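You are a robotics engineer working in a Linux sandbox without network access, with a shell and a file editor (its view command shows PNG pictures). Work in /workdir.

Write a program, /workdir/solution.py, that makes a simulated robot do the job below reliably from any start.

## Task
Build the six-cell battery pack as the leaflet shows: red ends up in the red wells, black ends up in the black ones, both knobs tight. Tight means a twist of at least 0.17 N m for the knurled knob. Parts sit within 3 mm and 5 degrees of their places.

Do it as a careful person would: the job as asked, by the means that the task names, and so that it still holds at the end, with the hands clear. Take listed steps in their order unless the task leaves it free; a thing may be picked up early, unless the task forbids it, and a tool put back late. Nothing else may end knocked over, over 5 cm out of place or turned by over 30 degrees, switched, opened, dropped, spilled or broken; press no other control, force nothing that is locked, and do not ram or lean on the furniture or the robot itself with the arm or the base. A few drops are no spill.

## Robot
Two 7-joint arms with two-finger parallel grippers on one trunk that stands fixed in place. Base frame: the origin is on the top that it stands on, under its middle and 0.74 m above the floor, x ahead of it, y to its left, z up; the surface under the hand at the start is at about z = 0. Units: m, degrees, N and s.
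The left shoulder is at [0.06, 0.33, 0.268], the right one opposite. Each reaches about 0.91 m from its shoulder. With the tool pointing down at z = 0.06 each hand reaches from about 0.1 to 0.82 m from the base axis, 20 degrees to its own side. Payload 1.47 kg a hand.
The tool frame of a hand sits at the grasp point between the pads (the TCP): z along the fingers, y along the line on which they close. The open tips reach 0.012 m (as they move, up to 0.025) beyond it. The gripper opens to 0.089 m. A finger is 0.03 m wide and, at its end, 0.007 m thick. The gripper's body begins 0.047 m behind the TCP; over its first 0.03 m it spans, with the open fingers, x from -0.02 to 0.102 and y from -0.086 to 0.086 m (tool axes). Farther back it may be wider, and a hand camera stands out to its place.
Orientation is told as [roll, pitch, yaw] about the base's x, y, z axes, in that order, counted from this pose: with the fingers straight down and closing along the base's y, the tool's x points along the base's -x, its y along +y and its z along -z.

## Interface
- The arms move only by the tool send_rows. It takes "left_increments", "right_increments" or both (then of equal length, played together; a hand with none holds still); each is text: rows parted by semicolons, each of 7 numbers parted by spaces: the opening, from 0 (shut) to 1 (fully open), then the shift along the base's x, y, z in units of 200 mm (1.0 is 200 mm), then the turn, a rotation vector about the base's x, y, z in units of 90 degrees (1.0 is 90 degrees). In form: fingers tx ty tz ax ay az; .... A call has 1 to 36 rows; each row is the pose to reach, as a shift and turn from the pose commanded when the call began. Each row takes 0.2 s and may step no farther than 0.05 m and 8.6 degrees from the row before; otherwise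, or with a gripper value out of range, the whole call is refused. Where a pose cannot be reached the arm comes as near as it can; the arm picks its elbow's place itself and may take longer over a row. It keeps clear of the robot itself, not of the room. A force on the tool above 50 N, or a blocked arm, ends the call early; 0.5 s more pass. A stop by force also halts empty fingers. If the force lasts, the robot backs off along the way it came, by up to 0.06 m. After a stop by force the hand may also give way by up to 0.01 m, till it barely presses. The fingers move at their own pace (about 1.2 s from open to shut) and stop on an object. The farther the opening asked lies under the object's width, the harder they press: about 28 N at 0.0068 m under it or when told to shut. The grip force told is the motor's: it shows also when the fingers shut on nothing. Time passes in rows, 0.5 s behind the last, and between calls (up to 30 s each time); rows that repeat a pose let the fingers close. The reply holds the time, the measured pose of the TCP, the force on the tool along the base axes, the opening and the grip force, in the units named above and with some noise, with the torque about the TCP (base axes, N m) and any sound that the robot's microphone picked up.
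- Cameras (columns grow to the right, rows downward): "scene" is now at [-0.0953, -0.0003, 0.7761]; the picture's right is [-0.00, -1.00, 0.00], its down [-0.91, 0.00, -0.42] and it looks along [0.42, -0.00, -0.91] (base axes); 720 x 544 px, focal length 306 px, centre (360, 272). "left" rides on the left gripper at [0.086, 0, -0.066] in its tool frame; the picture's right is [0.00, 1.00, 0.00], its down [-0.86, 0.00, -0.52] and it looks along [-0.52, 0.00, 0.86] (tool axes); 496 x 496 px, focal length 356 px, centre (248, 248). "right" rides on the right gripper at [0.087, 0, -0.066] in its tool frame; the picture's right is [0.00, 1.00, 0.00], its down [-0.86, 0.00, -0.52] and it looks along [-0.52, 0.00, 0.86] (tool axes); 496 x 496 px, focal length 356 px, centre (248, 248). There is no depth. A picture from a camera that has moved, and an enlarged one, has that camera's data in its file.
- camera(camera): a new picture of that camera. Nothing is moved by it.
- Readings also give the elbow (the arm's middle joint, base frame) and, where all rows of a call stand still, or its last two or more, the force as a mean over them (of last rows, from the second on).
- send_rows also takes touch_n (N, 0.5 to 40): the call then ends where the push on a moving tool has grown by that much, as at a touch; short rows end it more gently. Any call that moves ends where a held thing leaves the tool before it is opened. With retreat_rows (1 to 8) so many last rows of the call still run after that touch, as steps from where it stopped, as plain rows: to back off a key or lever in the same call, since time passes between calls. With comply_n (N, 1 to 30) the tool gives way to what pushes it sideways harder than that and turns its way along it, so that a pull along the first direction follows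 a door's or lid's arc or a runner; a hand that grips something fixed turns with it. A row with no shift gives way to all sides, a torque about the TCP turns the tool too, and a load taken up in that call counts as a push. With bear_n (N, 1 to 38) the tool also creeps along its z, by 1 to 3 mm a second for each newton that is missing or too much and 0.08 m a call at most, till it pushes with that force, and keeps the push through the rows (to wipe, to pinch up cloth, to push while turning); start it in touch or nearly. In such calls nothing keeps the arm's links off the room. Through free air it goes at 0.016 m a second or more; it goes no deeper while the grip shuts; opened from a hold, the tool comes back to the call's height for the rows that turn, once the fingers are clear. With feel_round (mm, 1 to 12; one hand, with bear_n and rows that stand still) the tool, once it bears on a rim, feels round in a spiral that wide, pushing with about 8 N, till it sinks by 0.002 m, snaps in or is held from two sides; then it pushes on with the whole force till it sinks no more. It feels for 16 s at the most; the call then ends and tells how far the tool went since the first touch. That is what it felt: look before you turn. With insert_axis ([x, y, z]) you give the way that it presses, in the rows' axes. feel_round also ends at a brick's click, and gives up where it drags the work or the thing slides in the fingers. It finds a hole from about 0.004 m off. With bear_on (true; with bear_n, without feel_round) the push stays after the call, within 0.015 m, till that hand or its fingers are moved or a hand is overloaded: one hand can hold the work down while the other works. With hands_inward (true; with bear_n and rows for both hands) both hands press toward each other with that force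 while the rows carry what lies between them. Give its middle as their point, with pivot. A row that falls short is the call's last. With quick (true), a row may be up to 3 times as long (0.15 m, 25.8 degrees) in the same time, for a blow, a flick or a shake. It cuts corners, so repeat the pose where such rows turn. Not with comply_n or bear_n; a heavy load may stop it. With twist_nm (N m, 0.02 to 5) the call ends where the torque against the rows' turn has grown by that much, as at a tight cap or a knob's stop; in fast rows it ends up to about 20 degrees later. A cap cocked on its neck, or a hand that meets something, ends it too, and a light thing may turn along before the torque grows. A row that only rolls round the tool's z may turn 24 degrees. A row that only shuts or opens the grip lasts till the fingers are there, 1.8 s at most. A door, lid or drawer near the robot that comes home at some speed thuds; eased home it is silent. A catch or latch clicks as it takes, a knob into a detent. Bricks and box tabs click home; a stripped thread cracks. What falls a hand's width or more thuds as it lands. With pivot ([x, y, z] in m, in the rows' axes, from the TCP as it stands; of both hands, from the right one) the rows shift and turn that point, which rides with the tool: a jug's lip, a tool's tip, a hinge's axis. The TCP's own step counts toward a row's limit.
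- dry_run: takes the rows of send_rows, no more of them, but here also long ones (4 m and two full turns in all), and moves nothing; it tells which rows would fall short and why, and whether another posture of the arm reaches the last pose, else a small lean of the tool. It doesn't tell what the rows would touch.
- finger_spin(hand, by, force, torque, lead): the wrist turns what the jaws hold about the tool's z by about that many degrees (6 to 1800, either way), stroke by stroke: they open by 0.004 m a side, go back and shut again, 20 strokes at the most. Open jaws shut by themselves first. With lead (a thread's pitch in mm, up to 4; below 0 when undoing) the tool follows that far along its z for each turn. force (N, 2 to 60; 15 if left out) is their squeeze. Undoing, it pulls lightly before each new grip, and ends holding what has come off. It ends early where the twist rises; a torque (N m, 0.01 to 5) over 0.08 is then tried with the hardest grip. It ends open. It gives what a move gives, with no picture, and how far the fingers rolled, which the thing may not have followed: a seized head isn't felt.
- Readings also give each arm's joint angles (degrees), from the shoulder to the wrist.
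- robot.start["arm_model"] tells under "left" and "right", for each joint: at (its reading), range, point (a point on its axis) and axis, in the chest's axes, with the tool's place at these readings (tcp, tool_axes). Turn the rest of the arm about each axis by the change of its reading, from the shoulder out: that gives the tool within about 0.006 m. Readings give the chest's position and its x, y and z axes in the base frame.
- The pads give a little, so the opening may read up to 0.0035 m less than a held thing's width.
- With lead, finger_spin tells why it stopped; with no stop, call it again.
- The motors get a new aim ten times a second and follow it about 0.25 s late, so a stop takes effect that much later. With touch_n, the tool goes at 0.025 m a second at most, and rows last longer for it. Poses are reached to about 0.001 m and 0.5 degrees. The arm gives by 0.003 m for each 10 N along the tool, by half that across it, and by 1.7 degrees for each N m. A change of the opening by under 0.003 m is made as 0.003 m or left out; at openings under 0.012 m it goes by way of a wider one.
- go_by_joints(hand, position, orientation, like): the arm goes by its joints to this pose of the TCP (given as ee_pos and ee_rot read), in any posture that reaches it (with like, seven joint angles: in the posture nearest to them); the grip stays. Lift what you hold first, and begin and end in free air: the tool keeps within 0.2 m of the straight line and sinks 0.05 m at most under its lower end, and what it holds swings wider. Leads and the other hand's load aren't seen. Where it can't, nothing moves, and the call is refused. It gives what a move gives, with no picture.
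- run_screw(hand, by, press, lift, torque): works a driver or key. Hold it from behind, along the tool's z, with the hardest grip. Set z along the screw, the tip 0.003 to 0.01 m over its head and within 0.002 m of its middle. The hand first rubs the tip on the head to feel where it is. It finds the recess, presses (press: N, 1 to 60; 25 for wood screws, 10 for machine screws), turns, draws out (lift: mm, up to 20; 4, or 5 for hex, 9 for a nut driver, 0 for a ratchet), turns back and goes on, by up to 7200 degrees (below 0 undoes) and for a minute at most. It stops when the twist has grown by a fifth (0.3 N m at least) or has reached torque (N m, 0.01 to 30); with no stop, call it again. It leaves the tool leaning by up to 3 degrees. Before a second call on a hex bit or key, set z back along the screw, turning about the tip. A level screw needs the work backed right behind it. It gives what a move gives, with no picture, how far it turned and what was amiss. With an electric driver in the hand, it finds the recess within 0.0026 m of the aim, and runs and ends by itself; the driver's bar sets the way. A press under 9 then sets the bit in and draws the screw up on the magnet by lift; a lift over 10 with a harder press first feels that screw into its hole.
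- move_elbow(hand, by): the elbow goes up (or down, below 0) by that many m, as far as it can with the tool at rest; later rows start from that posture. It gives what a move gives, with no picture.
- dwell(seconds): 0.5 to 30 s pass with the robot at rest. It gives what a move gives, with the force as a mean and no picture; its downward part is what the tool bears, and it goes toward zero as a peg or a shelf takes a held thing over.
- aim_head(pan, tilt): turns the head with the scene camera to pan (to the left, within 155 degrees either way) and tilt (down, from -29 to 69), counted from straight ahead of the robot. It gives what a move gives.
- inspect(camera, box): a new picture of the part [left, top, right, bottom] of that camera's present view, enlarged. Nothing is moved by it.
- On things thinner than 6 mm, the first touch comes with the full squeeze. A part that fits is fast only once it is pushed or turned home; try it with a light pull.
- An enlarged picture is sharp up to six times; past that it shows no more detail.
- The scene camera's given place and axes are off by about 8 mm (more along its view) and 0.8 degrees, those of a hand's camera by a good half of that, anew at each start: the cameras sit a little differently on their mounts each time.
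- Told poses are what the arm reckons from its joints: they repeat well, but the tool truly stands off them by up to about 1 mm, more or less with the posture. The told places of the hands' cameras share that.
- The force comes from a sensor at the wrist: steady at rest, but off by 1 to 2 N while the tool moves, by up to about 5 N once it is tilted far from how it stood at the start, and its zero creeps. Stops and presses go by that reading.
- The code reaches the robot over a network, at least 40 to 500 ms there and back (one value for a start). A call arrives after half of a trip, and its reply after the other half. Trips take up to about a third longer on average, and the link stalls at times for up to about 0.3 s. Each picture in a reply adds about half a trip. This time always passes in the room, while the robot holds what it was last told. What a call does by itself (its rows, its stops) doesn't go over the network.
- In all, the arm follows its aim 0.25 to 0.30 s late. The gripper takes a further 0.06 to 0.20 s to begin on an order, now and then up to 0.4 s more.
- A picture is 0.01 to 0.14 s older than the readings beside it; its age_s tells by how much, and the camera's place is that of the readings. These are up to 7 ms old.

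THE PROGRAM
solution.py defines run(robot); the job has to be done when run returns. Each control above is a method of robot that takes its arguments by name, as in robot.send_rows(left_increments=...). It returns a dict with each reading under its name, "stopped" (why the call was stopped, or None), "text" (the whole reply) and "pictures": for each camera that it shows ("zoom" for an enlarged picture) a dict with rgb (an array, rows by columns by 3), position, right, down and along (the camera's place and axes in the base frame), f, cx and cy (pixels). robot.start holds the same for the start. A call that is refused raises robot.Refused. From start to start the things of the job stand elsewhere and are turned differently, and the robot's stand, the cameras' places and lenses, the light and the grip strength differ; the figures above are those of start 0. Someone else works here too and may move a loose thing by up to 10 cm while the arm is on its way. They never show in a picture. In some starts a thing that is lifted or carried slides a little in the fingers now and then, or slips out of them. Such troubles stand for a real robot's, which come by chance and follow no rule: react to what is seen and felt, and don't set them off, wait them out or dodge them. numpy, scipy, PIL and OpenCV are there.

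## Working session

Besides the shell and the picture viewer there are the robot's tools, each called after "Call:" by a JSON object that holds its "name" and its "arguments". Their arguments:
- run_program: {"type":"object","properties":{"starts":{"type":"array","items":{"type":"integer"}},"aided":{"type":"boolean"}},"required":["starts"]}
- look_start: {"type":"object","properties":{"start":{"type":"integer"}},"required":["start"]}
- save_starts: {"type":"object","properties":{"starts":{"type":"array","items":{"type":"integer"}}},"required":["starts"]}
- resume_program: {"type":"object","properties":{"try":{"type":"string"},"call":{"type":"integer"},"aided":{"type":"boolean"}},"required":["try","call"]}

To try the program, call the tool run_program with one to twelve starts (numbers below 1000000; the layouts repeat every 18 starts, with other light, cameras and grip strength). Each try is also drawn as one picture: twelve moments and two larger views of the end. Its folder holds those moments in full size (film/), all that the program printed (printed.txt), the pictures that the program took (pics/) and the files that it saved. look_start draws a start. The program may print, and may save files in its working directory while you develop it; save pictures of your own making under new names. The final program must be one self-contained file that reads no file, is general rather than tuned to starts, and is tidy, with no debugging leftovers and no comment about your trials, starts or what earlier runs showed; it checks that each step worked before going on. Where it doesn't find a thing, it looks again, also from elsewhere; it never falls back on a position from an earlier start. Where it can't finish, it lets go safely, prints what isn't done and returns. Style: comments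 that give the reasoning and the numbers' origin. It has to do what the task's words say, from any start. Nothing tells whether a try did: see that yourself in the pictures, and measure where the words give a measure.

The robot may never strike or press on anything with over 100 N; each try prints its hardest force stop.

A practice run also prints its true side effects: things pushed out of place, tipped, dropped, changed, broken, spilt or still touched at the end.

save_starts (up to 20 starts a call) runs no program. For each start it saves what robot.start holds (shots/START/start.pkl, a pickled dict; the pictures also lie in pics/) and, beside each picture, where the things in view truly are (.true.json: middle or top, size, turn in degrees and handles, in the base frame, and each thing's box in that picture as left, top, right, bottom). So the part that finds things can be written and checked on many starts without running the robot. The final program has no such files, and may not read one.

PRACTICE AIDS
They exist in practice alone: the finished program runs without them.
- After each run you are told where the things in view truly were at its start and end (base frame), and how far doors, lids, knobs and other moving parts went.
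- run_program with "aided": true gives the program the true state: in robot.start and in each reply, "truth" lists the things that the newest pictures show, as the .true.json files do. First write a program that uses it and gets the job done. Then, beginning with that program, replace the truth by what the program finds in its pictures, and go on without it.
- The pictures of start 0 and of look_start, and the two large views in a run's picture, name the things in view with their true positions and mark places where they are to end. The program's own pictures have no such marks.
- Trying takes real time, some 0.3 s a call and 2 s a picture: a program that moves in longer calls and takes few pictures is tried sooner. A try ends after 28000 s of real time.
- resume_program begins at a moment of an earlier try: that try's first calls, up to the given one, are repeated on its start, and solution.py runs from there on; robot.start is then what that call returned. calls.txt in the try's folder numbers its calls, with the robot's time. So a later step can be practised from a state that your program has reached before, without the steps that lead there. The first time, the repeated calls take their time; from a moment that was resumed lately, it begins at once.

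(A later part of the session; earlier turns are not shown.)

```bash
cd /workdir && cat src/50_hand.py src/55_world.py src/60_find.py
```

```text
# ---------------------------------------------------------------- driving the robot

CRUISE = 0.16  # TCP height at which the finger tips pass 10 mm over the finished pack


class Trouble(Exception):
    """A step did not work; the job goes on from a fresh look."""


def zoom_box(view, point, span):
    """A box in the view round a point, `span` metres across there (pictures are sharp up to six times)."""
    aspect = view.size / view.size.min()
    half = np.clip(view.per_mm(point) * span / MM, view.size.min() / 6, view.size.min()) * aspect / 2
    middle = np.clip(view.project(point) + 0.5, half, view.size - half)
    return [int(round(v)) for v in (*(middle - half), *(middle + half))]


class Hand:
    """One arm. Its poses are counted as its camera tells them, so that what it sees and where it goes agree."""

    def __init__(self, robot, side, readings):
        self.robot, self.side, self.readings = robot, side, readings
        start = robot.start
        axes = Rotation.from_matrix(np.array(start["chest axes"]).T).as_matrix()
        self.chain = Chain(start["arm_model"][side], pose(axes, start["chest position"]))
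        self.out = np.sign(self.chain.shoulder[1])  # +1 for the left arm
        self.mount, self.bias, self.white = np.eye(4), np.zeros(3), np.zeros(2)
        self.asked = OPEN
        self.load = None  # a Part whose pose is in the tool's axes
        self.missed = []  # poses that the arm turned out not to reach
        self.wide = View(start["pictures"][side])
        self.note_offset(self.wide)
        # Out to the side with the upper arm plumb: it hides nothing from the head and leaves the other arm room.
        self.rest = pose(upright(45 * self.out), self.chain.shoulder * [1, 1, 0] + [0.22, 0.4 * self.out, 0.3])

    def read(self, name):
        return self.readings[f"{self.side}_{name}"]

    def read_pose(self):
        return pose(Rotation.from_euler("xyz", self.read("ee_rot"), degrees=True).as_matrix() @ DOWN,
                    self.read("ee_pos"))

    def note_offset(self, view):
        view.tool = view.told @ inv(CAMERA)
        read = self.read_pose()
        self.offset = np.concatenate([view.tool[:3, 3] - read[:3, 3], rotvec(view.tool[:3, :3] @ read[:3, :3].T)])

    @property
    def pose(self):
        return nudged(self.read_pose(), self.offset)

    @property
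    def opening(self):
        return self.read("opening")

    @property
    def force(self):
        return np.array(self.readings.get(f"{self.side}_mean force", self.read("ft_force")), float)

    def call(self, control, **arguments):
        try:
            reply = getattr(self.robot, control)(**arguments)
        except self.robot.Refused as refusal:
            raise Trouble(f"{control} was refused: {refusal}") from refusal
        if f"{self.side}_ee_pos" in reply:
            self.readings.update(reply)
        DEV.call(self, control, arguments, reply)  # DEV
        return reply

    def rows(self, poses):
        now = self.pose
        rows = [(self.asked / OPEN, *(T[:3, 3] - now[:3, 3]) / 0.2,
                 *np.degrees(rotvec(T[:3, :3] @ now[:3, :3].T)) / 90) for T in poses]
        return {f"{self.side}_increments": ";".join(" ".join(f"{v:.5f}" for v in row) for row in rows)}

    def play(self, poses, **options):
        """Goes through the poses, a row each; returns why the move stopped early, or None."""
        poses = list(poses)
        while poses:
            # A row is a turn from the call's start, and that has to stay under half a circle.
            now = self.pose
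            n = next((i for i, T in enumerate(poses[:36]) if apart(T, now)[1] > 170), 36)
            reply = self.call("send_rows", **self.rows(poses[:n]), **options)
            if any("out of reach" in key for key in reply):
                self.missed.append(poses[-1])
                raise Trouble(f"the {self.side} arm fell short of a pose")
            if reply["stopped"]:
                return reply["stopped"]
            poses = poses[n:]
        return None

    def line(self, goal, speed=0.15, **options):
        """A straight move; rows last 0.2 s and may turn 8.6 degrees."""
        now = self.pose
        step = np.concatenate([goal[:3, 3] - now[:3, 3], rotvec(goal[:3, :3] @ now[:3, :3].T)])
        distance, degrees = apart(goal, now)
        n = int(np.ceil(max(distance / (0.2 * speed), degrees / 7, 1)))
        return self.play([nudged(now, step * k / n) for k in range(1, n + 1)] + [goal], **options)

    def go(self, goal, speed=0.15):
        """A straight move that should meet nothing."""
        stop = self.line(goal, speed)
        if stop:
            raise Trouble(f"the {self.side} arm was stopped: {stop}")

    def settle(self, goal, speed=0.08):
        """Goes to the pose and takes out the millimetre by which the arm may miss it."""
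        for _ in range(3):
            self.go(goal, speed)
            distance, degrees = apart(goal, self.pose)
            if distance < 0.25 * MM and degrees < 0.25:
                break

    def fingers(self, opening):
        self.asked = float(np.clip(opening, 0, OPEN))
        self.play([self.pose] * 3)

    def reaches(self, *stops):
        """Asks the robot whether the arm gets to these poses in turn, at cruising height between them."""
        poses, joints = [self.pose], self.read("joint angles")
        for stop in stops:
            up, across, down = self.route(poses[-1], joints, stop, CRUISE)
            poses += up[-1:] + across[::-1][::4][::-1] + down[-1:]
            joints = self.chain.solve(stop)[0][0]
        return "every row is in reach" in self.call("dry_run", **self.rows(poses[1:37]))["text"]

    def strain(self, poses, world):
        """A cost for each pose, from nearness to the joints' limits and to things; infinite if it cannot be taken."""
        q, room = self.chain.solve(poses)
        arm = self.chain.forearm(q)
        other_arm = pillar(np.eye(4), self.chain.shoulder * [1, -1, 1] / MM, 90, 0, 700)
        gap = np.min([thing.distance(arm).min(1) for thing in world.solids() + [other_arm]], 0) - FOREARM
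        # The arm chooses its own elbow, which shifts the last joint by some tens of degrees.
        room = np.minimum(room, (175 - np.abs(q[:, 6])) / 3)
        across = np.maximum(0, -self.out * poses[:, 1, 3])
        cost = 8 / np.maximum(room, 1) + 0.01 / (np.abs(gap) + 0.005) + 8 * across
        for T in self.missed:
            alike = np.einsum("nij,ij->n", poses[:, :3, :3], T[:3, :3]) > 1 + 2 * np.cos(np.radians(25))
            cost[alike & (np.linalg.norm(poses[:, :2, 3] - T[:2, 3], axis=1) < 0.04)] += 10
        return np.where((room > 5) & (gap > 0), cost, np.inf), q

    def look(self, point=None, span=0.1):
        """A picture of the hand's camera, enlarged round the point if one is given."""
        if point is None:
            picture = self.call("camera", camera=self.side)["pictures"][self.side]
        else:
            self.wide.pose = self.pose @ CAMERA @ self.mount
            box = zoom_box(self.wide, point, span)
            picture = self.call("inspect", camera=self.side, box=box)["pictures"]["zoom"]
        view = View(picture, self.mount, self.bias, self.white)
        self.note_offset(view)
        view.fingers = [(piece, view.tool, 0.8 * MM) for piece in finger_shape(self.opening)]
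        DEV.view(self.side, view)  # DEV
        return view

    def route(self, start, joints, goal, height):
        """Poses up to that height, across, and down to the goal, winding the wrist the way its joints allow."""
        first, last = self.chain.solve([start, goal])[0]
        first[6] = joints[6] + wrap(first[6] - joints[6])

        def split(R):
            lean = swing(-Z, R[:, 2])
            return rotvec(lean), heading(-(lean.T @ R)[:, 0])

        by_joints = self.chain.forward(np.linspace(first, last, 24))[0]
        yaws = np.unwrap([split(R)[1] for R in by_joints], period=360)
        (lean0, yaw0), (lean1, yaw1) = split(start[:3, :3]), split(goal[:3, :3])
        winding = yaws[-1] - yaws[0]
        winding += wrap(yaw1 - yaw0 - winding)
        a, b = (np.append(T[:2, 3], max(T[2, 3], height)) for T in (start, goal))
        degrees = np.hypot(winding, np.degrees(np.linalg.norm(lean1 - lean0)))
        n = int(np.ceil(max(np.linalg.norm(b - a) / 0.03, degrees / 7, 1)))
        # The elbow folds up at about 0.2 m from the shoulder: swing round it rather than cut across.
        hub = self.chain.shoulder[:2]
        least = min(0.28, *(np.linalg.norm(p[:2] - hub) for p in (a, b)))
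        across = []
        for f in np.arange(1, n + 1) / n:
            p = a + (b - a) * f
            p[:2] = hub + unit(p[:2] - hub) * max(np.linalg.norm(p[:2] - hub), least)
            lean = Rotation.from_rotvec(lean0 + (lean1 - lean0) * f).as_matrix()
            across.append(pose(lean @ turn(Z, yaw0 + winding * f) @ DOWN, p))

        def climb(T, z0, z1):
            steps = int(np.ceil(abs(z1 - z0) / 0.025 - 1e-6))
            return [pose(T[:3, :3], (*T[:2, 3], z)) for z in np.linspace(z0, z1, steps + 1)[1:]]

        # Rows cut corners, so each corner's pose is given twice.
        up, down = climb(start, start[2, 3], a[2]), climb(goal, b[2], goal[2, 3])
        return up + up[-1:], across + across[-1:], down + down[-1:]


# ---------------------------------------------------------------- what stands where

class Part:
    def __init__(self, kind, T, score=1.0):
        self.kind, self.pose, self.score = kind, T, score

    @property
    def middle(self):
        return self.pose[:3, 3]

    @property
    def tilt(self):
        return angle(self.pose[:3, 2], Z)

    def solid(self):
        return Solid(self.pose, self.kind.half, self.kind.round)


class Solid:
    """A box, or a cylinder about its z axis, to keep clear of."""

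    def __init__(self, T, half, round_=False):
        self.back, self.half, self.round = inv(T), np.asarray(half, float), round_

    def distance(self, points):
        q = np.abs(apply(self.back, points))
        if self.round:
            q = np.stack([np.hypot(q[..., 0], q[..., 1]), q[..., 2]], -1) - self.half[1:]
        else:
            q = q - self.half
        return np.linalg.norm(np.maximum(q, 0), axis=-1) + np.minimum(q.max(-1), 0)


def solid(T, low, high, round_=False):
    """The solid between two corners, given in mm in the axes of T."""
    low, high = np.array(low) * MM, np.array(high) * MM
    return Solid(T @ pose(None, (low + high) / 2), np.abs(high - low) / 2, round_)


def pillar(T, at, radius, low, high):
    return solid(T, (at[0] - radius, at[1] - radius, low), (at[0] + radius, at[1] + radius, high), True)


def skin(low, high, step):
    """Points on the faces of a box, in mm."""
    axes = [np.linspace(a, b, int(np.ceil(abs(b - a) / step)) + 1) for a, b in zip(low, high)]
    p = np.stack(np.meshgrid(*axes, indexing="ij"), -1).reshape(-1, 3)
    return p[((p == low) | (p == high)).any(1)]


def gripper_boxes(opening):
    """The gripper as boxes (mm, tool axes), each with the spacing of its test points."""
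    tip, gap = tip_reach(opening) / MM, opening / 2 / MM
    boxes = [((-20, -54, -100), (20, 54, -47), 16), ((-30, -54, -150), (30, 54, -100), 20),
             ((-40, -40, -230), (40, 40, -150), 30), ((-44, -18, -92), (-22, 18, -60), 16),
             ((70, -13, -76), (102, 13, -47), 14), ((25, -5, -100), (75, 5, -68), 16)]
    for s in (-1, 1):
        boxes += [((-12.5, s * gap, tip - 3), (12.5, s * (gap + 7), tip), 3.6),
                  ((-15.8, s * gap, tip - 17), (15.8, s * (gap + 7), tip - 2.5), 4),
                  ((-15.8, s * gap, tip - 40), (15.8, s * (gap + 7), tip - 21), 8),
                  ((-7.6, s * (gap + 7), tip - 40), (7.6, s * (gap + 14), tip - 7), 8),
                  ((-14, s * (gap + 2), tip - 55), (14, s * (gap + 24), tip - 40), 14),
                  ((-12, s * (gap + 14), tip - 85), (12, s * (gap + 42), tip - 55), 16)]
    return boxes


def gripper_points(*openings):
    """Test points on the gripper at these openings, and how much room each wants: more where they lie far apart."""
    boxes = {box for opening in openings for box in gripper_boxes(opening)}
    sets = [(skin(low, high, step), 0.3 * step if step > 8 else 0) for low, high, step in sorted(boxes)]
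    return np.vstack([p for p, _ in sets]) * MM, np.concatenate([np.full(len(p), r) for p, r in sets]) * MM


def part_points(kind):
    points = skin(-kind.half / MM, kind.half / MM, 6) * MM
    if kind.round:
        across = np.linalg.norm(points[:, :2], axis=1, keepdims=True)
        points[:, :2] *= np.minimum(1, kind.half[0] / np.maximum(across, 1e-9))
    return points


def clearance(poses, points, wants, solids, enough=0.02):
    """For each pose, the least room between the points and the solids, up to `enough`."""
    poses = np.asarray(poses).reshape(-1, 4, 4)
    wants = np.broadcast_to(wants, len(points))
    room = np.full(len(poses), enough)
    # Test clumps of points as balls first; only those near a solid are tested point by point.
    _, clump = np.unique(np.floor(points / 0.04), axis=0, return_inverse=True)
    groups = [np.flatnonzero(clump.ravel() == k) for k in range(clump.max() + 1)]
    middles = np.array([points[g].mean(0) for g in groups])
    radii = np.array([(np.linalg.norm(points[g] - m, axis=1) + wants[g]).max() for g, m in zip(groups, middles)])
    turns, places = np.swapaxes(poses[:, :3, :3], 1, 2), poses[:, None, :3, 3]
    balls = middles @ turns + places
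    for thing in solids:
        near = thing.distance(balls) - radii < room[:, None]
        for k in np.flatnonzero(near.any(0)):
            who = np.flatnonzero(near[:, k] & (room > -5 * MM))
            if len(who):
                gaps = thing.distance(points[groups[k]] @ turns[who] + places[who]) - wants[groups[k]]
                room[who] = np.minimum(room[who], gaps.min(1))
    return room


class World:
    """The kit's board and carrier, the loose parts, and those that are built in."""

    def __init__(self, board, shoulders):
        self.board = board    # the kit's axes, as they lie on the board
        self.carrier = board  # the carrier has a little play between its stops
        self.shoulders = shoulders
        self.loose, self.built = [], []

    def solids(self, but=None):
        B, C, base = self.board, self.carrier, np.eye(4)
        out = [solid(base, (-2000, -2000, -500), (2000, 2000, 0)),
               solid(B, (-310, -90, -60), (310, 150, -26)), solid(B, (-310, 142, -60), (310, 150, -4)),
               solid(C, (-56, -27, -60), (56, 27, 0)), solid(C, (-69, -8, -60), (-56, 8, -12)),
               solid(C, (-61, -32, -60), (61, 32, -18)),
               # Leaflets stand in a row behind the boards, 0.265 m high and leaning back by 28 degrees.
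               solid(B @ pose(turn(X, -27), (0, 0.158, -DECK)), (-900, 0, -100), (900, 300, 305)),
               solid(base, (-90, -40, 0), (55, 40, 700))]  # the head's mast
        out += [pillar(base, p / MM, 68, 0, 340) for p in self.shoulders]
        out += [pillar(B, at, 14.3, -60, -14) for at in RINGS] + [pillar(B, at, 4, -60, -20) for at in PINS]
        for at in np.array(POSTS) / MM:
            out += [pillar(C, at, 4.5, 0, 37), pillar(C, at, 3, 0, 76)]
        return out + [part.solid() for part in self.loose + self.built if part is not but]

    def blockers(self, but, near):
        """What may hide a part at that place from a camera."""
        out = [(piece, self.board, 0.5 * MM) for piece in RING_SHAPE]
        out += [(piece, self.board, -1.5 * MM) for piece in BOARD_SHAPE]
        if but is not CARRIER:
            out += [(piece, self.carrier, 0) for piece in CARRIER]
        out += [(piece, part.pose, 0) for part in self.loose + self.built if part is not but
                for piece in part.kind.shape]
        return [(piece, at, grow) for piece, at, grow in out if piece.planes is not None
                and np.linalg.norm((apply(at, piece.middle) - near)[:2]) < piece.radius + 0.11]

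    def all(self, kind):
        return [part for part in self.loose + self.built if part.kind is kind]

    def floor(self, point):
        """The height of the board or the table under a point."""
        x, y, _ = apply(inv(self.board), point)
        return BOARD if abs(x) < 0.31 and -0.09 < y < 0.15 else 0.0

    def within(self, point, span):
        """Whether the point lies between the robot and the leaflets, within `span` to either side."""
        x, y, _ = apply(inv(self.board), point)
        return abs(x) < span and y < 0.175 and point[0] > (0.085 if abs(point[1]) < 0.055 else 0.02)

    def over_pack(self, point):
        x, y, _ = apply(inv(self.carrier), point)
        return bool(abs(x) < 0.06 and abs(y) < 0.032)

    @property
    def top(self):
        """The height of the pack so far."""
        return max([DECK] + [part.middle[2] + part.kind.half[2] for part in self.built])
# ---------------------------------------------------------------- finding the parts

SURE = 0.5  # a true part scores 0.7 or more, a wrong guess under 0.4


def fill(mask, uv, value=1):
    cv2.fillConvexPoly(mask, cv2.convexHull(np.round(uv * 8).astype(np.int32)), value, shift=3)


def painted(shape, T, view, scale, corner, size):
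    """The shape as the view would show it: each pixel holds its piece's number plus one."""
    eye, out = apply(inv(T), view.eye), np.zeros(size[::-1], np.uint8)
    # The pieces are stacked along the part's z, so that gives the order in which they hide each other.
    for k in sorted(range(len(shape)), key=lambda k: shape[k].middle[2] * np.sign(eye[2])):
        piece = shape[k]
        if piece.facing is None or (eye - piece.middle) @ piece.facing > 0:
            fill(out, (view.project(apply(T, piece.points)) + 0.5) * scale - 0.5 - corner, k + 1)
    return out


class Sighting:
    """A view's evidence for each colour: 1 where it shows, below 0 where not, 0 where a known thing explains it."""

    def __init__(self, view, world, but=None):
        self.view = view
        self.evidence = {tint: np.where(mask, 1, -0.7).astype(np.float32) for tint, mask in view.paints().items()}
        for piece, T, _ in view.fingers:
            self.explain(piece.points, T, self.evidence)
        self.explain(CARRIER[2].points, world.carrier, ["gold"])
        self.explain(CARRIER[1].points, world.carrier, ["red", "dark"])
        for part in world.built + world.loose:
            if part is not but:
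                self.account(part)

    def explain(self, points, T, tints):
        world = apply(T, points)
        if ((world - self.view.eye) @ self.view.pose[:3, 2]).min() > 0.01:
            mask = np.zeros(self.view.size[::-1], np.uint8)
            fill(mask, self.view.project(world))
            width = 2 * int(1.5 * self.view.per_mm(world.mean(0))) + 3
            mask = cv2.dilate(mask, np.ones((width, width), np.uint8)) > 0
            for tint in tints:
                self.evidence[tint][mask] = 0

    def account(self, part):
        self.explain(part.kind.points, part.pose, {p.tint for p in part.kind.shape} & set(self.evidence))

    def matcher(self, kind, near, slack):
        """A function that slides a stance's picture about the point: it gives the best line of sight and its merit."""
        view = self.view
        tints = sorted({piece.tint for piece in kind.shape} & set(self.evidence))
        per_mm = view.per_mm(near)
        scale = min(1.0, 44 * MM / kind.size / per_mm)
        half, play = (int(np.ceil(v / MM * per_mm * scale)) + 2 for v in (0.62 * kind.size, slack))
        middle = np.round((view.project(near) + 0.5) * scale - 0.5)
        small = [cv2.resize(self.evidence[t], None, fx=scale, fy=scale, interpolation=cv2.INTER_AREA) for t in tints]
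        shift = np.column_stack([np.eye(2), half + play - middle])
        window = cv2.warpAffine(np.dstack(small), shift, (2 * (half + play) + 1,) * 2)
        # Marks that are only shades (holes, bare metal) say nothing about colour.
        table = np.array([[0] * len(tints)] + [[t == p.tint and (p.facing is None or t != "dark") for t in tints]
                                               for p in kind.shape], np.float32)

        def match(R):
            stamp = table[painted(kind.shape, pose(R, near), view, scale, middle - half, (2 * half + 1,) * 2)]
            _, merit, _, at = cv2.minMaxLoc(cv2.matchTemplate(window, stamp, cv2.TM_CCORR))
            return unit(view.ray(view.project(near) + (np.array(at) - play) / scale)), merit / (per_mm * scale) ** 2

        return match

    def agreement(self, kind, T):
        """How much of the part's main body (mm^2) has its colour, and how much of it should show."""
        body_pixels = painted(kind.shape, T, self.view, 1, 0, self.view.size) == 1
        evidence = self.evidence[kind.shape[0].tint][body_pixels]
        return np.array([(evidence > 0).sum(), (evidence != 0).sum()]) / self.view.per_mm(T[:3, 3]) ** 2


def identify(kind, sightings, near, slack, world, but=None, floor=None):
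    """The part of that kind near the point, by its likeliest stances fitted to the edges; None if there is none."""
    views = [sighting.view for sighting in sightings]
    matchers = [sighting.matcher(kind, near, slack) for sighting in sightings]
    guesses = []
    for R in kind.stances:
        rays, merits = zip(*(match(R) for match in matchers))
        # Lines of sight are good to about 1 mm; the height at which the part would rest, to about 6 mm.
        across = [np.eye(3) - np.outer(ray, ray) for ray in rays]
        H, g = sum(across) + np.diag([0, 0, 1 / 36]), sum(A @ view.eye for A, view in zip(across, views))
        p = np.linalg.solve(H, g + Z * (BOARD + kind.depth(R)) / 36)
        lowest = apply(pose(R, p), kind.points[np.argmin(kind.points @ R[2])])
        level = np.abs(R[2]).max() > 0.98
        under = floor or world.floor(p if level else lowest)
        p = np.linalg.solve(H, g + Z * (under + kind.depth(R)) / 36)
        miss = sum(np.linalg.norm(A @ (p - view.eye)) for A, view in zip(across, views))
        # One view cannot tell a lean from its mirror image; in doubt, a part lies level.
        guesses.append((sum(merits) * (1.08 if level else 1) / (1 + (miss / (12 * MM)) ** 2), pose(R, p)))
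    guesses.sort(key=lambda guess: -guess[0])
    for view in views:
        view.blockers = world.blockers(but, near)
    best = None
    for merit, T in guesses[:5]:
        if merit <= max(40, 0.8 * guesses[0][0]) and (best or merit <= 40):
            break
        firm = (0.01, 0.01, 0.003, 6, 6, 15) if len(views) == 1 else (0.01, 0.01, 0.01, 20, 20, 20)
        T, score = fit(kind.shape, T, views, (4, 3, 2, 1.5, 1), firm, 3 if len(views) == 1 else 6)
        coloured, shown = np.sum([sighting.agreement(kind, T) for sighting in sightings], 0)
        score *= min(1, coloured / max(0.65 * shown, 1))
        # Better a guess that explains much of the picture than one that fits a corner of it.
        worth = score * np.sqrt(coloured * merit)
        if coloured > 60 and (best is None or worth > best[0]):
            best = (worth, Part(kind, T, score))
    DEV.guess(kind, near, best and best[1])  # DEV
    if best is None or best[1].score < SURE:
        return None
    return laid_flat(face_up(best[1], views), views)


def face_up(part, views):
    """Tells a knob's two faces apart: only its underside has a dark hole, 5 mm wide."""
    if part.kind is KNOB:
        view, side = max(itertools.product(views, (1, -1)),
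                         key=lambda o: o[1] * unit(o[0].eye - part.middle) @ part.pose[:3, 2])
        middle, face = (view.colours(view.project(apply(part.pose, lathe([(r, 6.5 * side) for r in radii]) * MM))).sum(1)
                        for radii in ((0.6, 1.3), (3.9, 4.4, 9)))
        DEV.hole(np.median(middle) / np.median(face))  # DEV
        if (np.median(middle) < 0.7 * np.median(face)) == (side > 0):
            part.pose = part.pose @ pose(turn(X, 180))
    return part


def laid_flat(part, views):
    """A part that seems nearly level most likely is level: fit it again, knowing that."""
    R = part.pose[:3, :3]
    k = np.abs(R[2]).argmax()
    if abs(R[2, k]) > np.cos(np.radians(5)) and (k == 2 or not part.kind.round):
        level = pose(swing(R[:, k], np.sign(R[2, k]) * Z) @ R, part.middle)
        T, score = fit(part.kind.shape, level, views, (1.5, 1), (0.01, 0.01, 0.002, 1e-3, 1e-3, 10))
        if score > part.score - 0.1:
            part.pose = T
    return part


def spot(view, world, span):
    """Adds the parts that the view shows within `span` to either side of the carrier and that are not yet known."""
    sighting = Sighting(view, world)
    per_mm = view.per_mm(view.on_level(view.size / 2, BOARD))
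    for kind in KINDS:
        evidence = sighting.evidence[kind.shape[0].tint]
        untried = np.ones(evidence.shape, bool)
        while sum(part.kind is kind for part in world.built) < kind.count:
            width = 2 * int((1.5 if kind.size < 0.1 else 1) * per_mm) + 1
            mask = cv2.morphologyEx(((evidence > 0) & untried).astype(np.uint8), cv2.MORPH_OPEN,
                                    np.ones((width, width), np.uint8))
            _, labels, stats, middles = cv2.connectedComponentsWithStats(mask)
            least = (70 if kind.size < 0.1 else 700) * per_mm ** 2
            whole = (stats[:, :2] > 2).all(1) & (stats[:, :2] + stats[:, 2:4] < view.size - 2).all(1)
            blobs = [k for k in np.argsort(-stats[:, 4]) if k and whole[k] and stats[k, 4] > least
                     and view.ray(middles[k])[2] < -0.3 and world.within(view.on_level(middles[k], 0.05), span)]
            if not blobs:
                break
            k = blobs[0]
            slack = min(0.06, 0.3 * stats[k, 2:4].max() / per_mm * MM + 0.2 * kind.size)
            floors = [None] + [world.top] * world.over_pack(view.on_level(middles[k], world.top + 0.01))
            found = [identify(kind, [sighting], view.on_level(middles[k], (floor or 0) + 0.025), slack, world,
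                              floor=floor) for floor in floors]
            found = [part for part in found if part and world.within(part.middle, span)
                     and all(other.solid().distance(part.middle) > 3 * MM for other in world.all(kind))]
            if found:
                world.loose.append(max(found, key=lambda part: part.score))
                sighting.account(world.loose[-1])
            else:
                untried[labels == k] = False
        # The kit holds only so many of each: the poorest fits beyond that number are something else.
        spare = len(world.all(kind)) - kind.count
        for part in sorted((p for p in world.loose if p.kind is kind), key=lambda p: p.score)[:max(spare, 0)]:
            world.loose.remove(part)
```

```bash
cd /workdir && cat src/65_plan.py src/70_station.py dev/pre.py dev/plan.py
```

```text
# ---------------------------------------------------------------- choosing grips

class Seat:
    """A part's place in the pack, in the carrier's axes."""

    def __init__(self, name, kind, xy, z, mouth, flip=False):
        self.name, self.kind = name, kind
        self.up = -1 if flip else 1  # which way the part's own z points when it is in
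        self.pose = pose(turn(X, 180 * flip), (*xy, z * MM))
        self.mouth = mouth * MM      # how far above its seat the part first meets the pack
        yaws = range(0, 360, 30) if kind.round else (0,) if kind is COVER else (0, 180)
        self.ways = np.array([pose(turn(Z, yaw) @ self.pose[:3, :3], self.pose[:3, 3]) for yaw in yaws])


class Grip:
    """A way to take a part: the tool's pose in the part's axes, and how it comes in."""

    def __init__(self, tool, width, square, cost):
        self.tool, self.width, self.cost = tool, width, cost
        self.square = square  # the fingers lie along the part's axis and come from its top
        self.hand = self.opening = self.way_out = None
        self.target = None    # the part's pose where it is to be put


def grips(part, up):
    """All grips worth trying on the part as it lies, each with a cost for how poorly it holds."""
    kind, R = part.kind, part.pose[:3, :3]
    if kind.round:
        level = R.T @ np.cross(Z, R[:, 2]) if abs(R[2, 2]) < 0.999 else R.T @ X
        closings = [turn(Z, a) @ unit(level * [1, 1, 0]) for a in range(0, 360, 15)]
    else:
        closings = [s * axis for axis, half in zip(np.eye(3), kind.half) if half < 0.03 for s in (1, -1)]
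    out = []
    for closing in closings:
        c = R @ closing
        if abs(c[2]) > 0.6:
            continue
        # Where the pads can touch: a line on a round part, else a face less its rounded edges.
        half = np.maximum((kind.half * Z if kind.round else kind.half * (1 - np.abs(closing))) - 0.7 * MM, 0)
        touch = np.stack(np.meshgrid(*[np.linspace(-h, h, 1 + int(h / (0.6 * MM if kind.round else 0.15 * h + 1e-9)))
                                       for h in half]), -1).reshape(-1, 3)
        if kind is BRIDGE:
            touch = touch[touch[:, 2] > -2.6 * MM]
        width = 2 * (kind.half[0] if kind.round else kind.half @ np.abs(closing))
        steepest = tool_axes(closing, -R[2])[:, 1]
        alongs = [turn(closing, lean) @ steepest for lean in range(-70, 71, 10)]
        if abs(closing[2]) < 0.5:
            alongs = [a for a in alongs if angle(a, -up * Z) > 3] + [-up * Z]
        for along in alongs:
            lean = angle(R @ along, -Z)
            if lean > 71:
                continue
            axes = tool_axes(along, closing)
            x, _, z = (touch @ axes).T
            step = max(4 * MM, np.ptp(x) / 8)
            for u in step * np.arange(-int((np.ptp(x) / 2 + 8 * MM) / step), int((np.ptp(x) / 2 + 8 * MM) / step) + 1):
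                under = np.abs(x - u) < 13 * MM
                for depth in np.array([5, 7, 9, 11, 14, 20]) * MM if under.any() else ():
                    tip = z[under].min() + depth
                    held = under & (z < tip - 1.3 * MM)
                    length = np.hypot(np.ptp(x[held]), np.ptp(z[held]))
                    if length > 4 * MM:
                        cost = 12 * MM / min(length, 25 * MM) + 5 * MM / depth + abs(u) / (0.5 * kind.size) + lean / 40
                        tool = pose(axes, axes @ (u, 0, tip - tip_reach(width)))
                        out.append(Grip(tool, width, along @ Z * up < -0.9999, cost + 2 * abs(c[2])))
    return sorted(out, key=lambda grip: grip.cost)


def tightness(room, least):
    """A cost that grows as the room shrinks; infinite under the least room."""
    return np.where(room < least, np.inf, 4 * MM / np.clip(room, least, 12 * MM))


def takeable(candidates, part, hands, world):
    """Those of the grips that a hand can get to, with the costs of getting there added."""
    others, out = world.solids(part), []
    for width in {grip.width for grip in candidates}:
        group = [grip for grip in candidates if grip.width == width]
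        tools = part.pose @ np.array([grip.tool for grip in group])
        # The fingers come down in their own plane, from where they clear the part by 10 mm.
        ups = unit(Z - tools[:, 2:3, 1] * tools[:, :3, 1])
        tips = block((-16 * MM, -width / 2, 0), (16 * MM, width / 2, tip_reach(width)))
        lowest = (np.einsum("nij,kj,ni->nk", tools[:, :3, :3], tips, ups) + (tools[:, :3, 3] * ups).sum(1)[:, None]).min(1)
        ways = ups * ((apply(part.pose, part.kind.points) @ ups.T).max(0) - lowest + 10 * MM)[:, None]
        cost, openings = np.full(len(group), np.inf), np.zeros(len(group))
        for gap, extra in ((6 * MM, 0), (3 * MM, 0.7)):
            opening = width + 2 * gap
            room = clearance(tools, *gripper_points(opening, width - 2 * MM), others, 12 * MM)
            for share in (0, 0.4, 1, 2):
                free = np.flatnonzero(room > 1.2 * MM)
                on_way = tools[free]
                on_way[:, :3, 3] += share * ways[free]
                if share:
                    room[free] = np.minimum(room[free], clearance(on_way, *gripper_points(opening), others, 12 * MM))
                if share < 1:
                    room[free[clearance(on_way, *gripper_points(opening), [part.solid()], 2 * MM) < 1.5 * MM]] = 0
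            better = tightness(room, 1.2 * MM) + extra < cost
            cost[better], openings[better] = tightness(room, 1.2 * MM)[better] + extra, opening
        free = np.flatnonzero(np.isfinite(cost))
        for hand in hands if len(free) else ():
            for k, strain in zip(free, hand.strain(tools[free], world)[0]):
                if np.isfinite(strain):
                    grip = copy.copy(group[k])
                    grip.hand, grip.opening, grip.way_out = hand, openings[k], ways[k]
                    grip.cost += cost[k] + strain
                    out.append(grip)
    return sorted(out, key=lambda grip: grip.cost)


def release_height(kind, tools, width, world):
    """How far short of its seat each tool pose has to stop so that the opening fingers touch nothing, and its room."""
    points, wants = gripper_points(width - 2 * MM, width + LET_GO)
    short, room = np.zeros(len(tools)), np.zeros(len(tools))
    solids = [thing for thing in world.solids() if thing.distance(tools[0, :3, 3]) < 0.3]
    todo = np.arange(len(tools))
    # Only a cell is guided deep enough to be let slide the rest of the way.
    for height in np.arange(0, 16 if kind is CELL else 1, 1.5) * MM:
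        raised = tools[todo]
        raised[:, 2, 3] += height
        short[todo], room[todo] = height, clearance(raised, points, wants, solids, 12 * MM)
        todo = todo[room[todo] < (2 if kind is CELL else 0) * MM]
        if not len(todo):
            break
    return short, room


def straight_in(part, seat, hands, world):
    """Grips with which the part can go from where it lies into its seat, the best first."""
    square = [grip for grip in grips(part, seat.up) if grip.square
              and (part.kind is not KNOB or np.linalg.norm(grip.tool[:2, 3]) < MM)]
    taken, out = takeable(square, part, hands, world), []
    loose, world.loose = world.loose, [other for other in world.loose if other is not part]
    for hand in hands:
        for grip in [grip for grip in taken if grip.hand is hand][:24]:
            targets = world.carrier @ seat.ways
            tools = targets @ grip.tool
            short, room = release_height(part.kind, tools, grip.width, world)
            cost = tightness(room, 0.9 * MM) + short / (10 * MM) + hand.strain(tools, world)[0]
            # The camera sees most of the pack from one of its ends.
            cost += np.abs(tools[:, :3, 0] @ world.carrier[:3, 1]) * (part.kind is not BRIDGE)
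            grip.cost, grip.target = grip.cost + cost.min(), targets[cost.argmin()]
            out.append(grip)
    world.loose = loose
    return sorted((grip for grip in out if np.isfinite(grip.cost)), key=lambda grip: grip.cost)


def rest_poses(kind, tool, top):
    """Ways to set down a part held with that tool pose: its own direction `top` up, or so nearly that it settles.

    Gives the cost and the part's turn for each. A flat part rights itself from 50 degrees or more, so 24 is safe.
    """
    on_face = abs(top[2]) > 0.9
    slack = (0,) if kind is CELL and on_face else (0, 12, 24) if on_face or kind is CELL else (0, 8)
    points, wants = gripper_points(2 * kind.half[:2].min(), 2 * kind.half[:2].min() + 2 * LET_GO)
    out = []
    for off in slack:
        lean = angle(top, -tool[:3, 2])
        if lean - off < 71 and (off == 0 or lean > off):
            R = swing(turn(np.cross(top, -tool[:3, 2]) + 1e-9, off) @ top, Z)
            room = (apply(pose(R) @ tool, points)[:, 2] - wants).min() + kind.depth(R)
            out.append((float(tightness(room, 1.2 * MM)) + (lean - off) / 40 + off / 16, R))
    return [option for option in out if np.isfinite(option[0])]


def free_spot(kind, R, grip, world):
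    """The best place and heading on the board at which to set the part down, turned by R; and its cost."""
    spots = apply(world.board, [(x, y, BOARD - DECK) for x in np.arange(-0.28, 0.29, 0.02)
                                for y in np.arange(-0.06, 0.125, 0.02)])
    solids = world.solids()
    edge = np.minimum(0.31 - np.abs(apply(inv(world.board), spots)[:, 0]), apply(inv(world.board), spots)[:, 1] + 0.09)
    # Room all round lets the part settle and be taken again from any side.
    around = np.min([thing.distance(spots + 0.006 * Z) for thing in solids[2:]] + [edge + 0.008], 0)
    around -= kind.half[0] if kind is CELL and abs(R[2, 2]) > 0.9 else kind.size / 2
    best = np.argsort(-around)[:40]
    best = best[around[best] > (-0.02 if kind.size > 0.1 else 0.006)]
    if not len(best):
        return np.inf, None
    targets = np.array([pose(turn(Z, yaw) @ R, spots[k] + kind.depth(R) * Z) for k in best for yaw in range(0, 360, 30)])
    tools = targets @ grip.tool
    cost = np.repeat(0.025 / np.clip(around[best], 0.005, 0.04), 12) + grip.hand.strain(tools, world)[0]
    free = np.flatnonzero(np.isfinite(cost))
    # Things may stand a few millimetres off where the head's camera saw them.
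    room = np.minimum(clearance(tools[free], *gripper_points(grip.width, grip.width + 2 * LET_GO), solids[2:]),
                      clearance(targets[free], part_points(kind), 0, solids[2:]))
    cost[free] += 3 * tightness(room / 2, 3 * MM)
    return cost.min(), targets[cost.argmin()]


def by_way_of_board(part, seat, hands, world):
    """Yields grips with which the part can be set down on the board nearer to the way it goes in."""
    kind, top = part.kind, seat.up * Z
    now = part.pose[2, :3]  # the part's own direction that points up

    def sideways(grip):
        if kind.round:
            return unit(-grip.tool[:3, 2] * [1, 1, 0] + 1e-9)
        axis = Y if kind.size > 0.1 else X
        return -axis * np.sign(grip.tool[:3, 2] @ axis + 1e-9)

    # Right way up if a grip allows it; else onto its side; else just to a place with more room.
    tops = [lambda grip: top, sideways] + [lambda grip: -top] * bool(now @ top < -0.5)
    candidates = grips(part, seat.up)
    loose = world.loose
    for top_of in tops:
        options = []
        for grip in candidates:
            if abs(top_of(grip) @ grip.tool[:3, 1]) < 0.5 and angle(top_of(grip), -grip.tool[:3, 2]) < 95:
                options += [(grip.cost + cost, grip, R) for cost, R in rest_poses(kind, grip.tool, top_of(grip))]
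        options.sort(key=lambda option: option[0])
        for first in range(0, min(len(options), 3000), 300):
            batch = []
            for cost, grip, R in options[first:first + 300]:
                batch.append(copy.copy(grip))
                batch[-1].cost, batch[-1].target = cost, R
            world.loose = [other for other in loose if other is not part]
            plans, tried = [], []
            for grip in takeable(batch, part, hands, world):
                # Grips that differ only in depth would find the same places.
                axes = grip.target @ grip.tool[:3, :3]
                if len(tried) < 8 and not any(hand is grip.hand and np.abs(axes[2] - row).max() < 0.1
                                              for hand, row in tried):
                    tried.append((grip.hand, axes[2]))
                    cost, grip.target = free_spot(kind, grip.target, grip, world)
                    grip.cost += cost
                    plans.append(grip)
            world.loose = loose
            yield from sorted((grip for grip in plans if np.isfinite(grip.cost)), key=lambda grip: grip.cost)
# ---------------------------------------------------------------- moving about and looking

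class Station:
    """The robot at its table: both hands, the head's camera, and what they have found."""

    def __init__(self, robot):
        self.readings = dict(robot.start)
        self.hands = [Hand(robot, side, self.readings) for side in ("left", "right")]
        self.world = None
        self.head_mount, self.head_white = np.eye(4), np.zeros(2)
        DEV.job = self  # DEV

    # -- moving

    def park(self, hand):
        if apart(hand.pose, hand.rest)[0] > 0.02:
            self.travel(hand, hand.rest)

    def travel(self, hand, goal):
        """Takes the hand up, across and down to the goal, no higher than it takes to clear everything."""
        start, joints = hand.pose, hand.read("joint angles")
        height = hand.rest[2, 3]
        if self.world is not None:
            for other in self.hands:
                if other is not hand and goal is not hand.rest:
                    self.park(other)
            points, wants = gripper_points(hand.opening, max(hand.opening, hand.asked))
            if hand.load:
                held = apply(hand.load.pose, part_points(hand.load.kind))
                points, wants = np.vstack([points, held]), np.append(wants, np.zeros(len(held)))
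            # Someone may stand a cell anywhere meanwhile: stay over a standing cell's top in any case.
            sag = min((points @ T[2, :3]).min() for T in (start, goal))
            height, solids = BOARD + 82 * MM - sag, self.world.solids()
            while height < hand.rest[2, 3]:
                across = hand.route(start, joints, goal, height)[1]
                if clearance(across, points, wants, solids).min() > 10 * MM:
                    break
                height += 0.015
        stop = hand.play(itertools.chain(*hand.route(start, joints, goal, height)))
        if stop:
            raise Trouble(f"the {hand.side} arm was stopped on its way: {stop}")

    # -- looking

    def head_look(self, point=None, span=0.4):
        """A picture of the head's camera, enlarged round the point if one is given."""
        call = self.hands[0].call
        if point is None:
            view = self.head = View(call("camera", camera="scene")["pictures"]["scene"], self.head_mount)
        else:
            box = zoom_box(self.head, point, span)
            view = View(call("inspect", camera="scene", box=box)["pictures"]["zoom"], self.head_mount)
        view.white = self.head_white
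        DEV.view("scene", view)  # DEV
        return view

    def vantage(self, part, hands, seen_from=()):
        """The hand and the pose for a clear look at the part, from another side than the earlier ones."""
        world = self.world
        poses = np.array([over(part.middle, yaw, slant, height) for yaw in range(0, 360, 30)
                          for slant in (15, 34) for height in (CRUISE, CRUISE + 0.06, CRUISE + 0.13)])
        eyes = (poses @ CAMERA)[:, :3, 3]
        marks = apply(part.pose, part_points(part.kind)[::5])
        blockers = [(piece, inv(at), grow) for piece, at, grow in world.blockers(part, part.middle)]
        cost = 8 * np.linalg.norm(eyes - part.middle, axis=1)
        for k, eye in enumerate(eyes):
            hidden = [piece.hides(apply(back, eye), apply(back, marks), grow) for piece, back, grow in blockers]
            cost[k] += 8 * np.any(hidden, axis=0).mean()
            cost[k] += sum(max(0, 40 - angle(eye - part.middle, e - part.middle)) / 6 for e in seen_from)
        cost[clearance(poses, *gripper_points(OPEN), world.solids()) < 10 * MM] = np.inf
        options = []
        for hand in hands:
            strain, q = hand.strain(poses, world)
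            total = cost + strain + np.abs(q - hand.read("joint angles")).max(1) / 120
            options.append((total.min(), hand, poses[total.argmin()]))
        least, hand, goal = min(options, key=lambda option: option[0])
        if np.isinf(least):
            raise Trouble(f"no hand can look at the {part.kind.name}")
        return hand, goal

    def find_kit(self):
        for hand in self.hands:
            self.park(hand)
        for pan in (None, 0, 30, -30):
            if pan is not None:
                self.hands[0].call("aim_head", pan=pan, tilt=62)
            board = find_board(self.head_look())
            if board is not None:
                carrier, score = find_carrier(self.head_look(board[:3, 3], 0.25), levelled(board, DECK))
                DEV.log("kit", DEV.P(board), DEV.P(carrier), score)  # DEV
                if score > 0.6:
                    self.world = World(levelled(carrier, DECK), [hand.chain.shoulder for hand in self.hands])
                    return
        raise Trouble("the kit's board and carrier were not found")

    def true_hand(self, hand, first):
        """Finds how the hand's camera sits on its mount, from its own fingers and the carrier."""
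        world, carrier_views, finger_views = self.world, [], []
        outward = heading(world.carrier[:3, 3] - hand.chain.shoulder)
        for yaw, height in ((80, 0.16), (0, 0.21), (-80, 0.16)):
            self.travel(hand, over(world.carrier[:3, 3], outward + yaw * hand.out, 28, height))
            carrier_views.append(hand.look(world.carrier[:3, 3], 0.17))
        # Over the light table the black fingers stand out best.
        self.park(hand)
        for opening, span in ((40 * MM, 0.1), (OPEN, 0.2)):
            hand.fingers(opening)
            view = hand.look(hand.pose[:3, 3], span)
            view.fingers = []
            finger_views.append((view, finger_shape(hand.opening)))
        tries = [true_camera(pose(None, z * Z), world.carrier, finger_views, [], (9, 6, 4, 2.5, 1.5))
                 for z in (-9 * MM, 0, 9 * MM)]
        mount = max(tries, key=lambda t: t[2])[0]
        carrier_views[-1].pose = carrier_views[-1].told @ mount
        carrier = find_carrier(carrier_views[-1], world.carrier)[0]
        mount, carrier, score = true_camera(mount, carrier, finger_views, carrier_views, (5, 3, 2, 1.2, 0.8))
        DEV.log("mount", hand.side, mount[:3, 3] / MM, np.degrees(rotvec(mount[:3, :3])), DEV.P(carrier), score)  # DEV
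        if score < 0.6:
            raise Trouble(f"the {hand.side} camera could not be trued")
        if first:
            world.board = world.carrier = levelled(carrier, DECK)
        # Each arm's reckoning is off by a millimetre or so: count both from where the carrier stands.
        hand.mount, hand.white = mount, white_of(carrier_views[1], carrier)
        hand.bias = hand.bias + world.carrier[:3, 3] - carrier[:3, 3]
        hand.offset[:3] += world.carrier[:3, 3] - carrier[:3, 3]

    def true_head(self):
        """Sets the head's camera right by the board and the carrier, whose place the hands have measured."""
        board = self.world.board
        views = [self.head_look(apply(board, (x, 0.03, 0))) for x in (-0.17, 0.17)]
        near = find_carrier(self.head_look(board[:3, 3], 0.25), board)[0]
        seen, score = fit(BOARD_SHAPE + CARRIER, near, views, (8, 5, 3, 2, 1.5), (0.02, 0.02, 0.02, 1, 1, 2), 5)
        DEV.log("head", DEV.P(seen), score)  # DEV
        if score > 0.5:
            self.head_white = white_of(views[0], seen)
            self.head.pose = board @ inv(seen) @ self.head.pose
            self.head_mount = inv(self.head.told) @ self.head.pose

    def survey(self, span=0.44):
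        """Finds the loose parts afresh with the head's camera, the arms out of its way."""
        for hand in self.hands:
            self.park(hand)
        world = self.world
        world.loose = []
        depth = world.board[0, 3] + 0.14  # from the robot to the leaflets
        for x in sorted(np.arange(-0.27, span, 0.27) if span < 0.5 else np.arange(-0.54, span, 0.27), key=abs):
            spot(self.head_look(np.append(depth / 2 + 0.03, apply(world.board, (x, 0, -0.02))[1:]), depth), world, span)
        DEV.log("survey", *[p.kind.name[:2] + DEV.P(p.pose) for p in world.loose])  # DEV

    def examine(self, part):
        """Measures a part from two sides with a hand's camera; looks over its neighbours too."""
        world, hands, views = self.world, self.hands, []
        for _ in range(2):
            hand, goal = self.vantage(part, hands, [view.eye for view in views])
            hands, hand.asked = [hand], OPEN
            self.travel(hand, goal)
            views.append(hand.look(part.middle, max(0.15, part.kind.size + 0.06)))
        found = identify(part.kind, [Sighting(view, world, part) for view in views], part.middle, 0.018, world, part)
        if part in world.loose:
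            world.loose.remove(part)
        if found is None:
            raise Trouble(f"the {part.kind.name} is not where it was seen")
        DEV.log("examined", part.kind.name, DEV.P(found.pose), "%.2f" % found.score, "was", DEV.P(part.pose))  # DEV
        world.loose.append(found)
        for other in world.loose[:-1]:
            if all(view.inside(view.project(other.middle), 40) for view in views):
                better = identify(other.kind, [Sighting(view, world, other) for view in views], other.middle, 0.012,
                                  world, other)
                other.pose = (better or other).pose
        return found


def over(point, yaw, slant, height):
    """The upright tool pose at that height from which the camera sees the point `slant` degrees off plumb."""
    R = upright(yaw)
    back = (height - CAMERA[2, 3] - point[2]) * np.tan(np.radians(slant)) - CAMERA[0, 3]
    return pose(R, (*(point + back * R[:, 0])[:2], height))
import pickle as _pickle, sys as _sys, time as _time, os as _os
class _Dev:
    def __init__(s): s.n=0; s.f=None; s.truth=None; s.t=0; s.job=None; s.t0=_time.time()
    def open(s):
        if s.f is None: s.f=open('log.txt','w',buffering=1); _os.makedirs('v',exist_ok=True); np.set_printoptions(precision=1,suppress=True,linewidth=200)
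    def log(s,*a):
        s.open(); print('%6.1f'%s.t,*a,file=s.f)
    def call(s,hand,control,arguments,reply):
        s.n+=1
        if reply.get('truth'): s.truth=reply['truth']
        if hand.side+'_ee_pos' in reply:
            s.t=reply['time']; h=hand.side
            opts={k:v for k,v in arguments.items() if 'increments' not in k}
            rows=arguments.get(h+'_increments','').count(';')+1
            s.log('    .%d %s %s x%d'%(s.n,h[0],control,rows),opts or '',s.P(hand.pose),'op %.1f g %.0f F'%(hand.opening*1e3,hand.read('grasp_force')),hand.force,'M',np.array(hand.read('moment'))*100,'q',np.round(hand.read('joint angles')).astype(int),'e%.2f'%hand.read('elbow')[2],reply['stopped'] or '',*[f'{k}: {v}' for k,v in reply.items() if not k.startswith(('left_','right_','left joints','right joints','chest','head','time','text','stopped','pictures','truth'))])
        elif control=='dry_run' and 'every row' not in reply['text']: s.log('    .%d dry'%s.n,reply['text'][:300])
    def guess(s,*a): pass
    def hole(s,r): s.log('hole %.2f'%r)
    def P(s,T):
        return '(%.1f %.1f %.1f|y%.1f t%.1f)'%(*T[:3,3]*1e3,heading(T[:3,0]),angle(T[:3,2],Z))
    def view(s,cam,view):
        s.open(); view.n=s.n
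        import copy
        j=s.job; w=getattr(j,'world',None)
        d=dict(cam=cam,png=cv2.imencode('.png',view.rgb.astype(np.uint8))[1],told=view.told,pose=view.pose,tool=view.tool,f=view.f,centre=view.centre,truth=s.truth,t=s.t,white=view.white,
               opening=None if cam=='scene' else j.readings[cam+'_opening'],
               world=w and dict(board=w.board,carrier=w.carrier,loose=[(p.kind.name,p.pose) for p in w.loose],built=[(p.kind.name,p.pose) for p in w.built]))
        _pickle.dump(d,open('v/%d.pkl'%s.n,'wb')); s.log('    .%d view %s'%(s.n,cam))
DEV=_Dev()
from util import *
class R:
    Refused=Exception
def setup(r):
    V=[loadview(r,n) for n in viewlist(r)]; w=V[-1].world; w.loose=[]
    W={cam:white_of([v for v in V if v.cam==cam][-1 if cam=='scene' else 1],w.carrier) for cam in('scene','left','right')}
    for v in V: v.white=W[v.cam]
    for v in [v for v in V if v.cam=='scene'][-2:]: spot(v,w,0.44)
    L=[l.split() for l in open(f'runs/{r}/log.txt') if 'LOOK' in l]
    for a,b in zip(L,L[1:]):
        if a[3:]!=b[3:]: continue
        c=np.array(a[4:7],float); kind=KIND[a[3]]; vs=[[v for v in V if v.n==int(x[2])][0] for x in(a,b)]
        old=min(w.all(kind),key=lambda p:np.linalg.norm(p.middle-c)); old=old if np.linalg.norm(old.middle-c)<0.02 else None
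        p=identify(kind,[Sighting(v,w,old) for v in vs],c,0.02,w,old)
        if old: w.loose.remove(old)
        w.loose.append(p); p.exact=True
    rb=R(); rb.start=pickle.load(open('shots/%d/start.pkl'%(int(r.split('start')[1])%18),'rb'))
    return w,[Hand(rb,s,dict(rb.start)) for s in('left','right')]
def desc(g,p):
    T=p.pose@g.tool; Q=g.target@g.tool
    ln=lambda T:'%+d/%+d'%(np.degrees(np.arcsin(T[2,0])),np.degrees(np.arcsin(T[2,1])))
    return '%s c%.1f w%d gap%d lean%s yaw%d -> (%d %d t%d) lean%s yaw%d'%(g.hand.side[0],g.cost,g.width/MM,(g.opening-g.width)/2/MM+.5,ln(T),heading(T[:3,0]),*g.target[:2,3]/MM,angle(g.target[:3,2],Z),ln(Q),heading(Q[:3,0]))
if __name__=='__main__':
  S={CELL:Seat('c',CELL,WELLS[0],14,21),GRID:Seat('g',GRID,(0,0),44,39),BRIDGE:Seat('b',BRIDGE,(0,0),55.5,2),COVER:Seat('v',COVER,(0,0),67,14),KNOB:Seat('k',KNOB,POSTS[0],78.5,4)}
  for r in sys.argv[1:]:
    w,hands=setup(r); print(r)
    for kind in (CELL,GRID,BRIDGE,COVER,KNOB):
        for p in w.all(kind):
            if not hasattr(p,'exact'): continue
            seat=Seat('c',CELL,WELLS[1],14,21,True) if kind is CELL and p.tilt>170 else S[kind]
            t=time.process_time(); g=straight_in(p,seat,hands,w); tag='direct'
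            if not g: g=list(itertools.islice(by_way_of_board(p,seat,hands,w),1)); tag='STAGE'
            if tag=='STAGE' or 5<p.tilt<170 or len(sys.argv)<3: print('  ',kind.name,DEV.P(p.pose),tag,desc(g[0],p) if g else 'NONE','%.1fs'%(time.process_time()-t))
        w.loose=[p for p in w.loose if p.kind is not kind]
```

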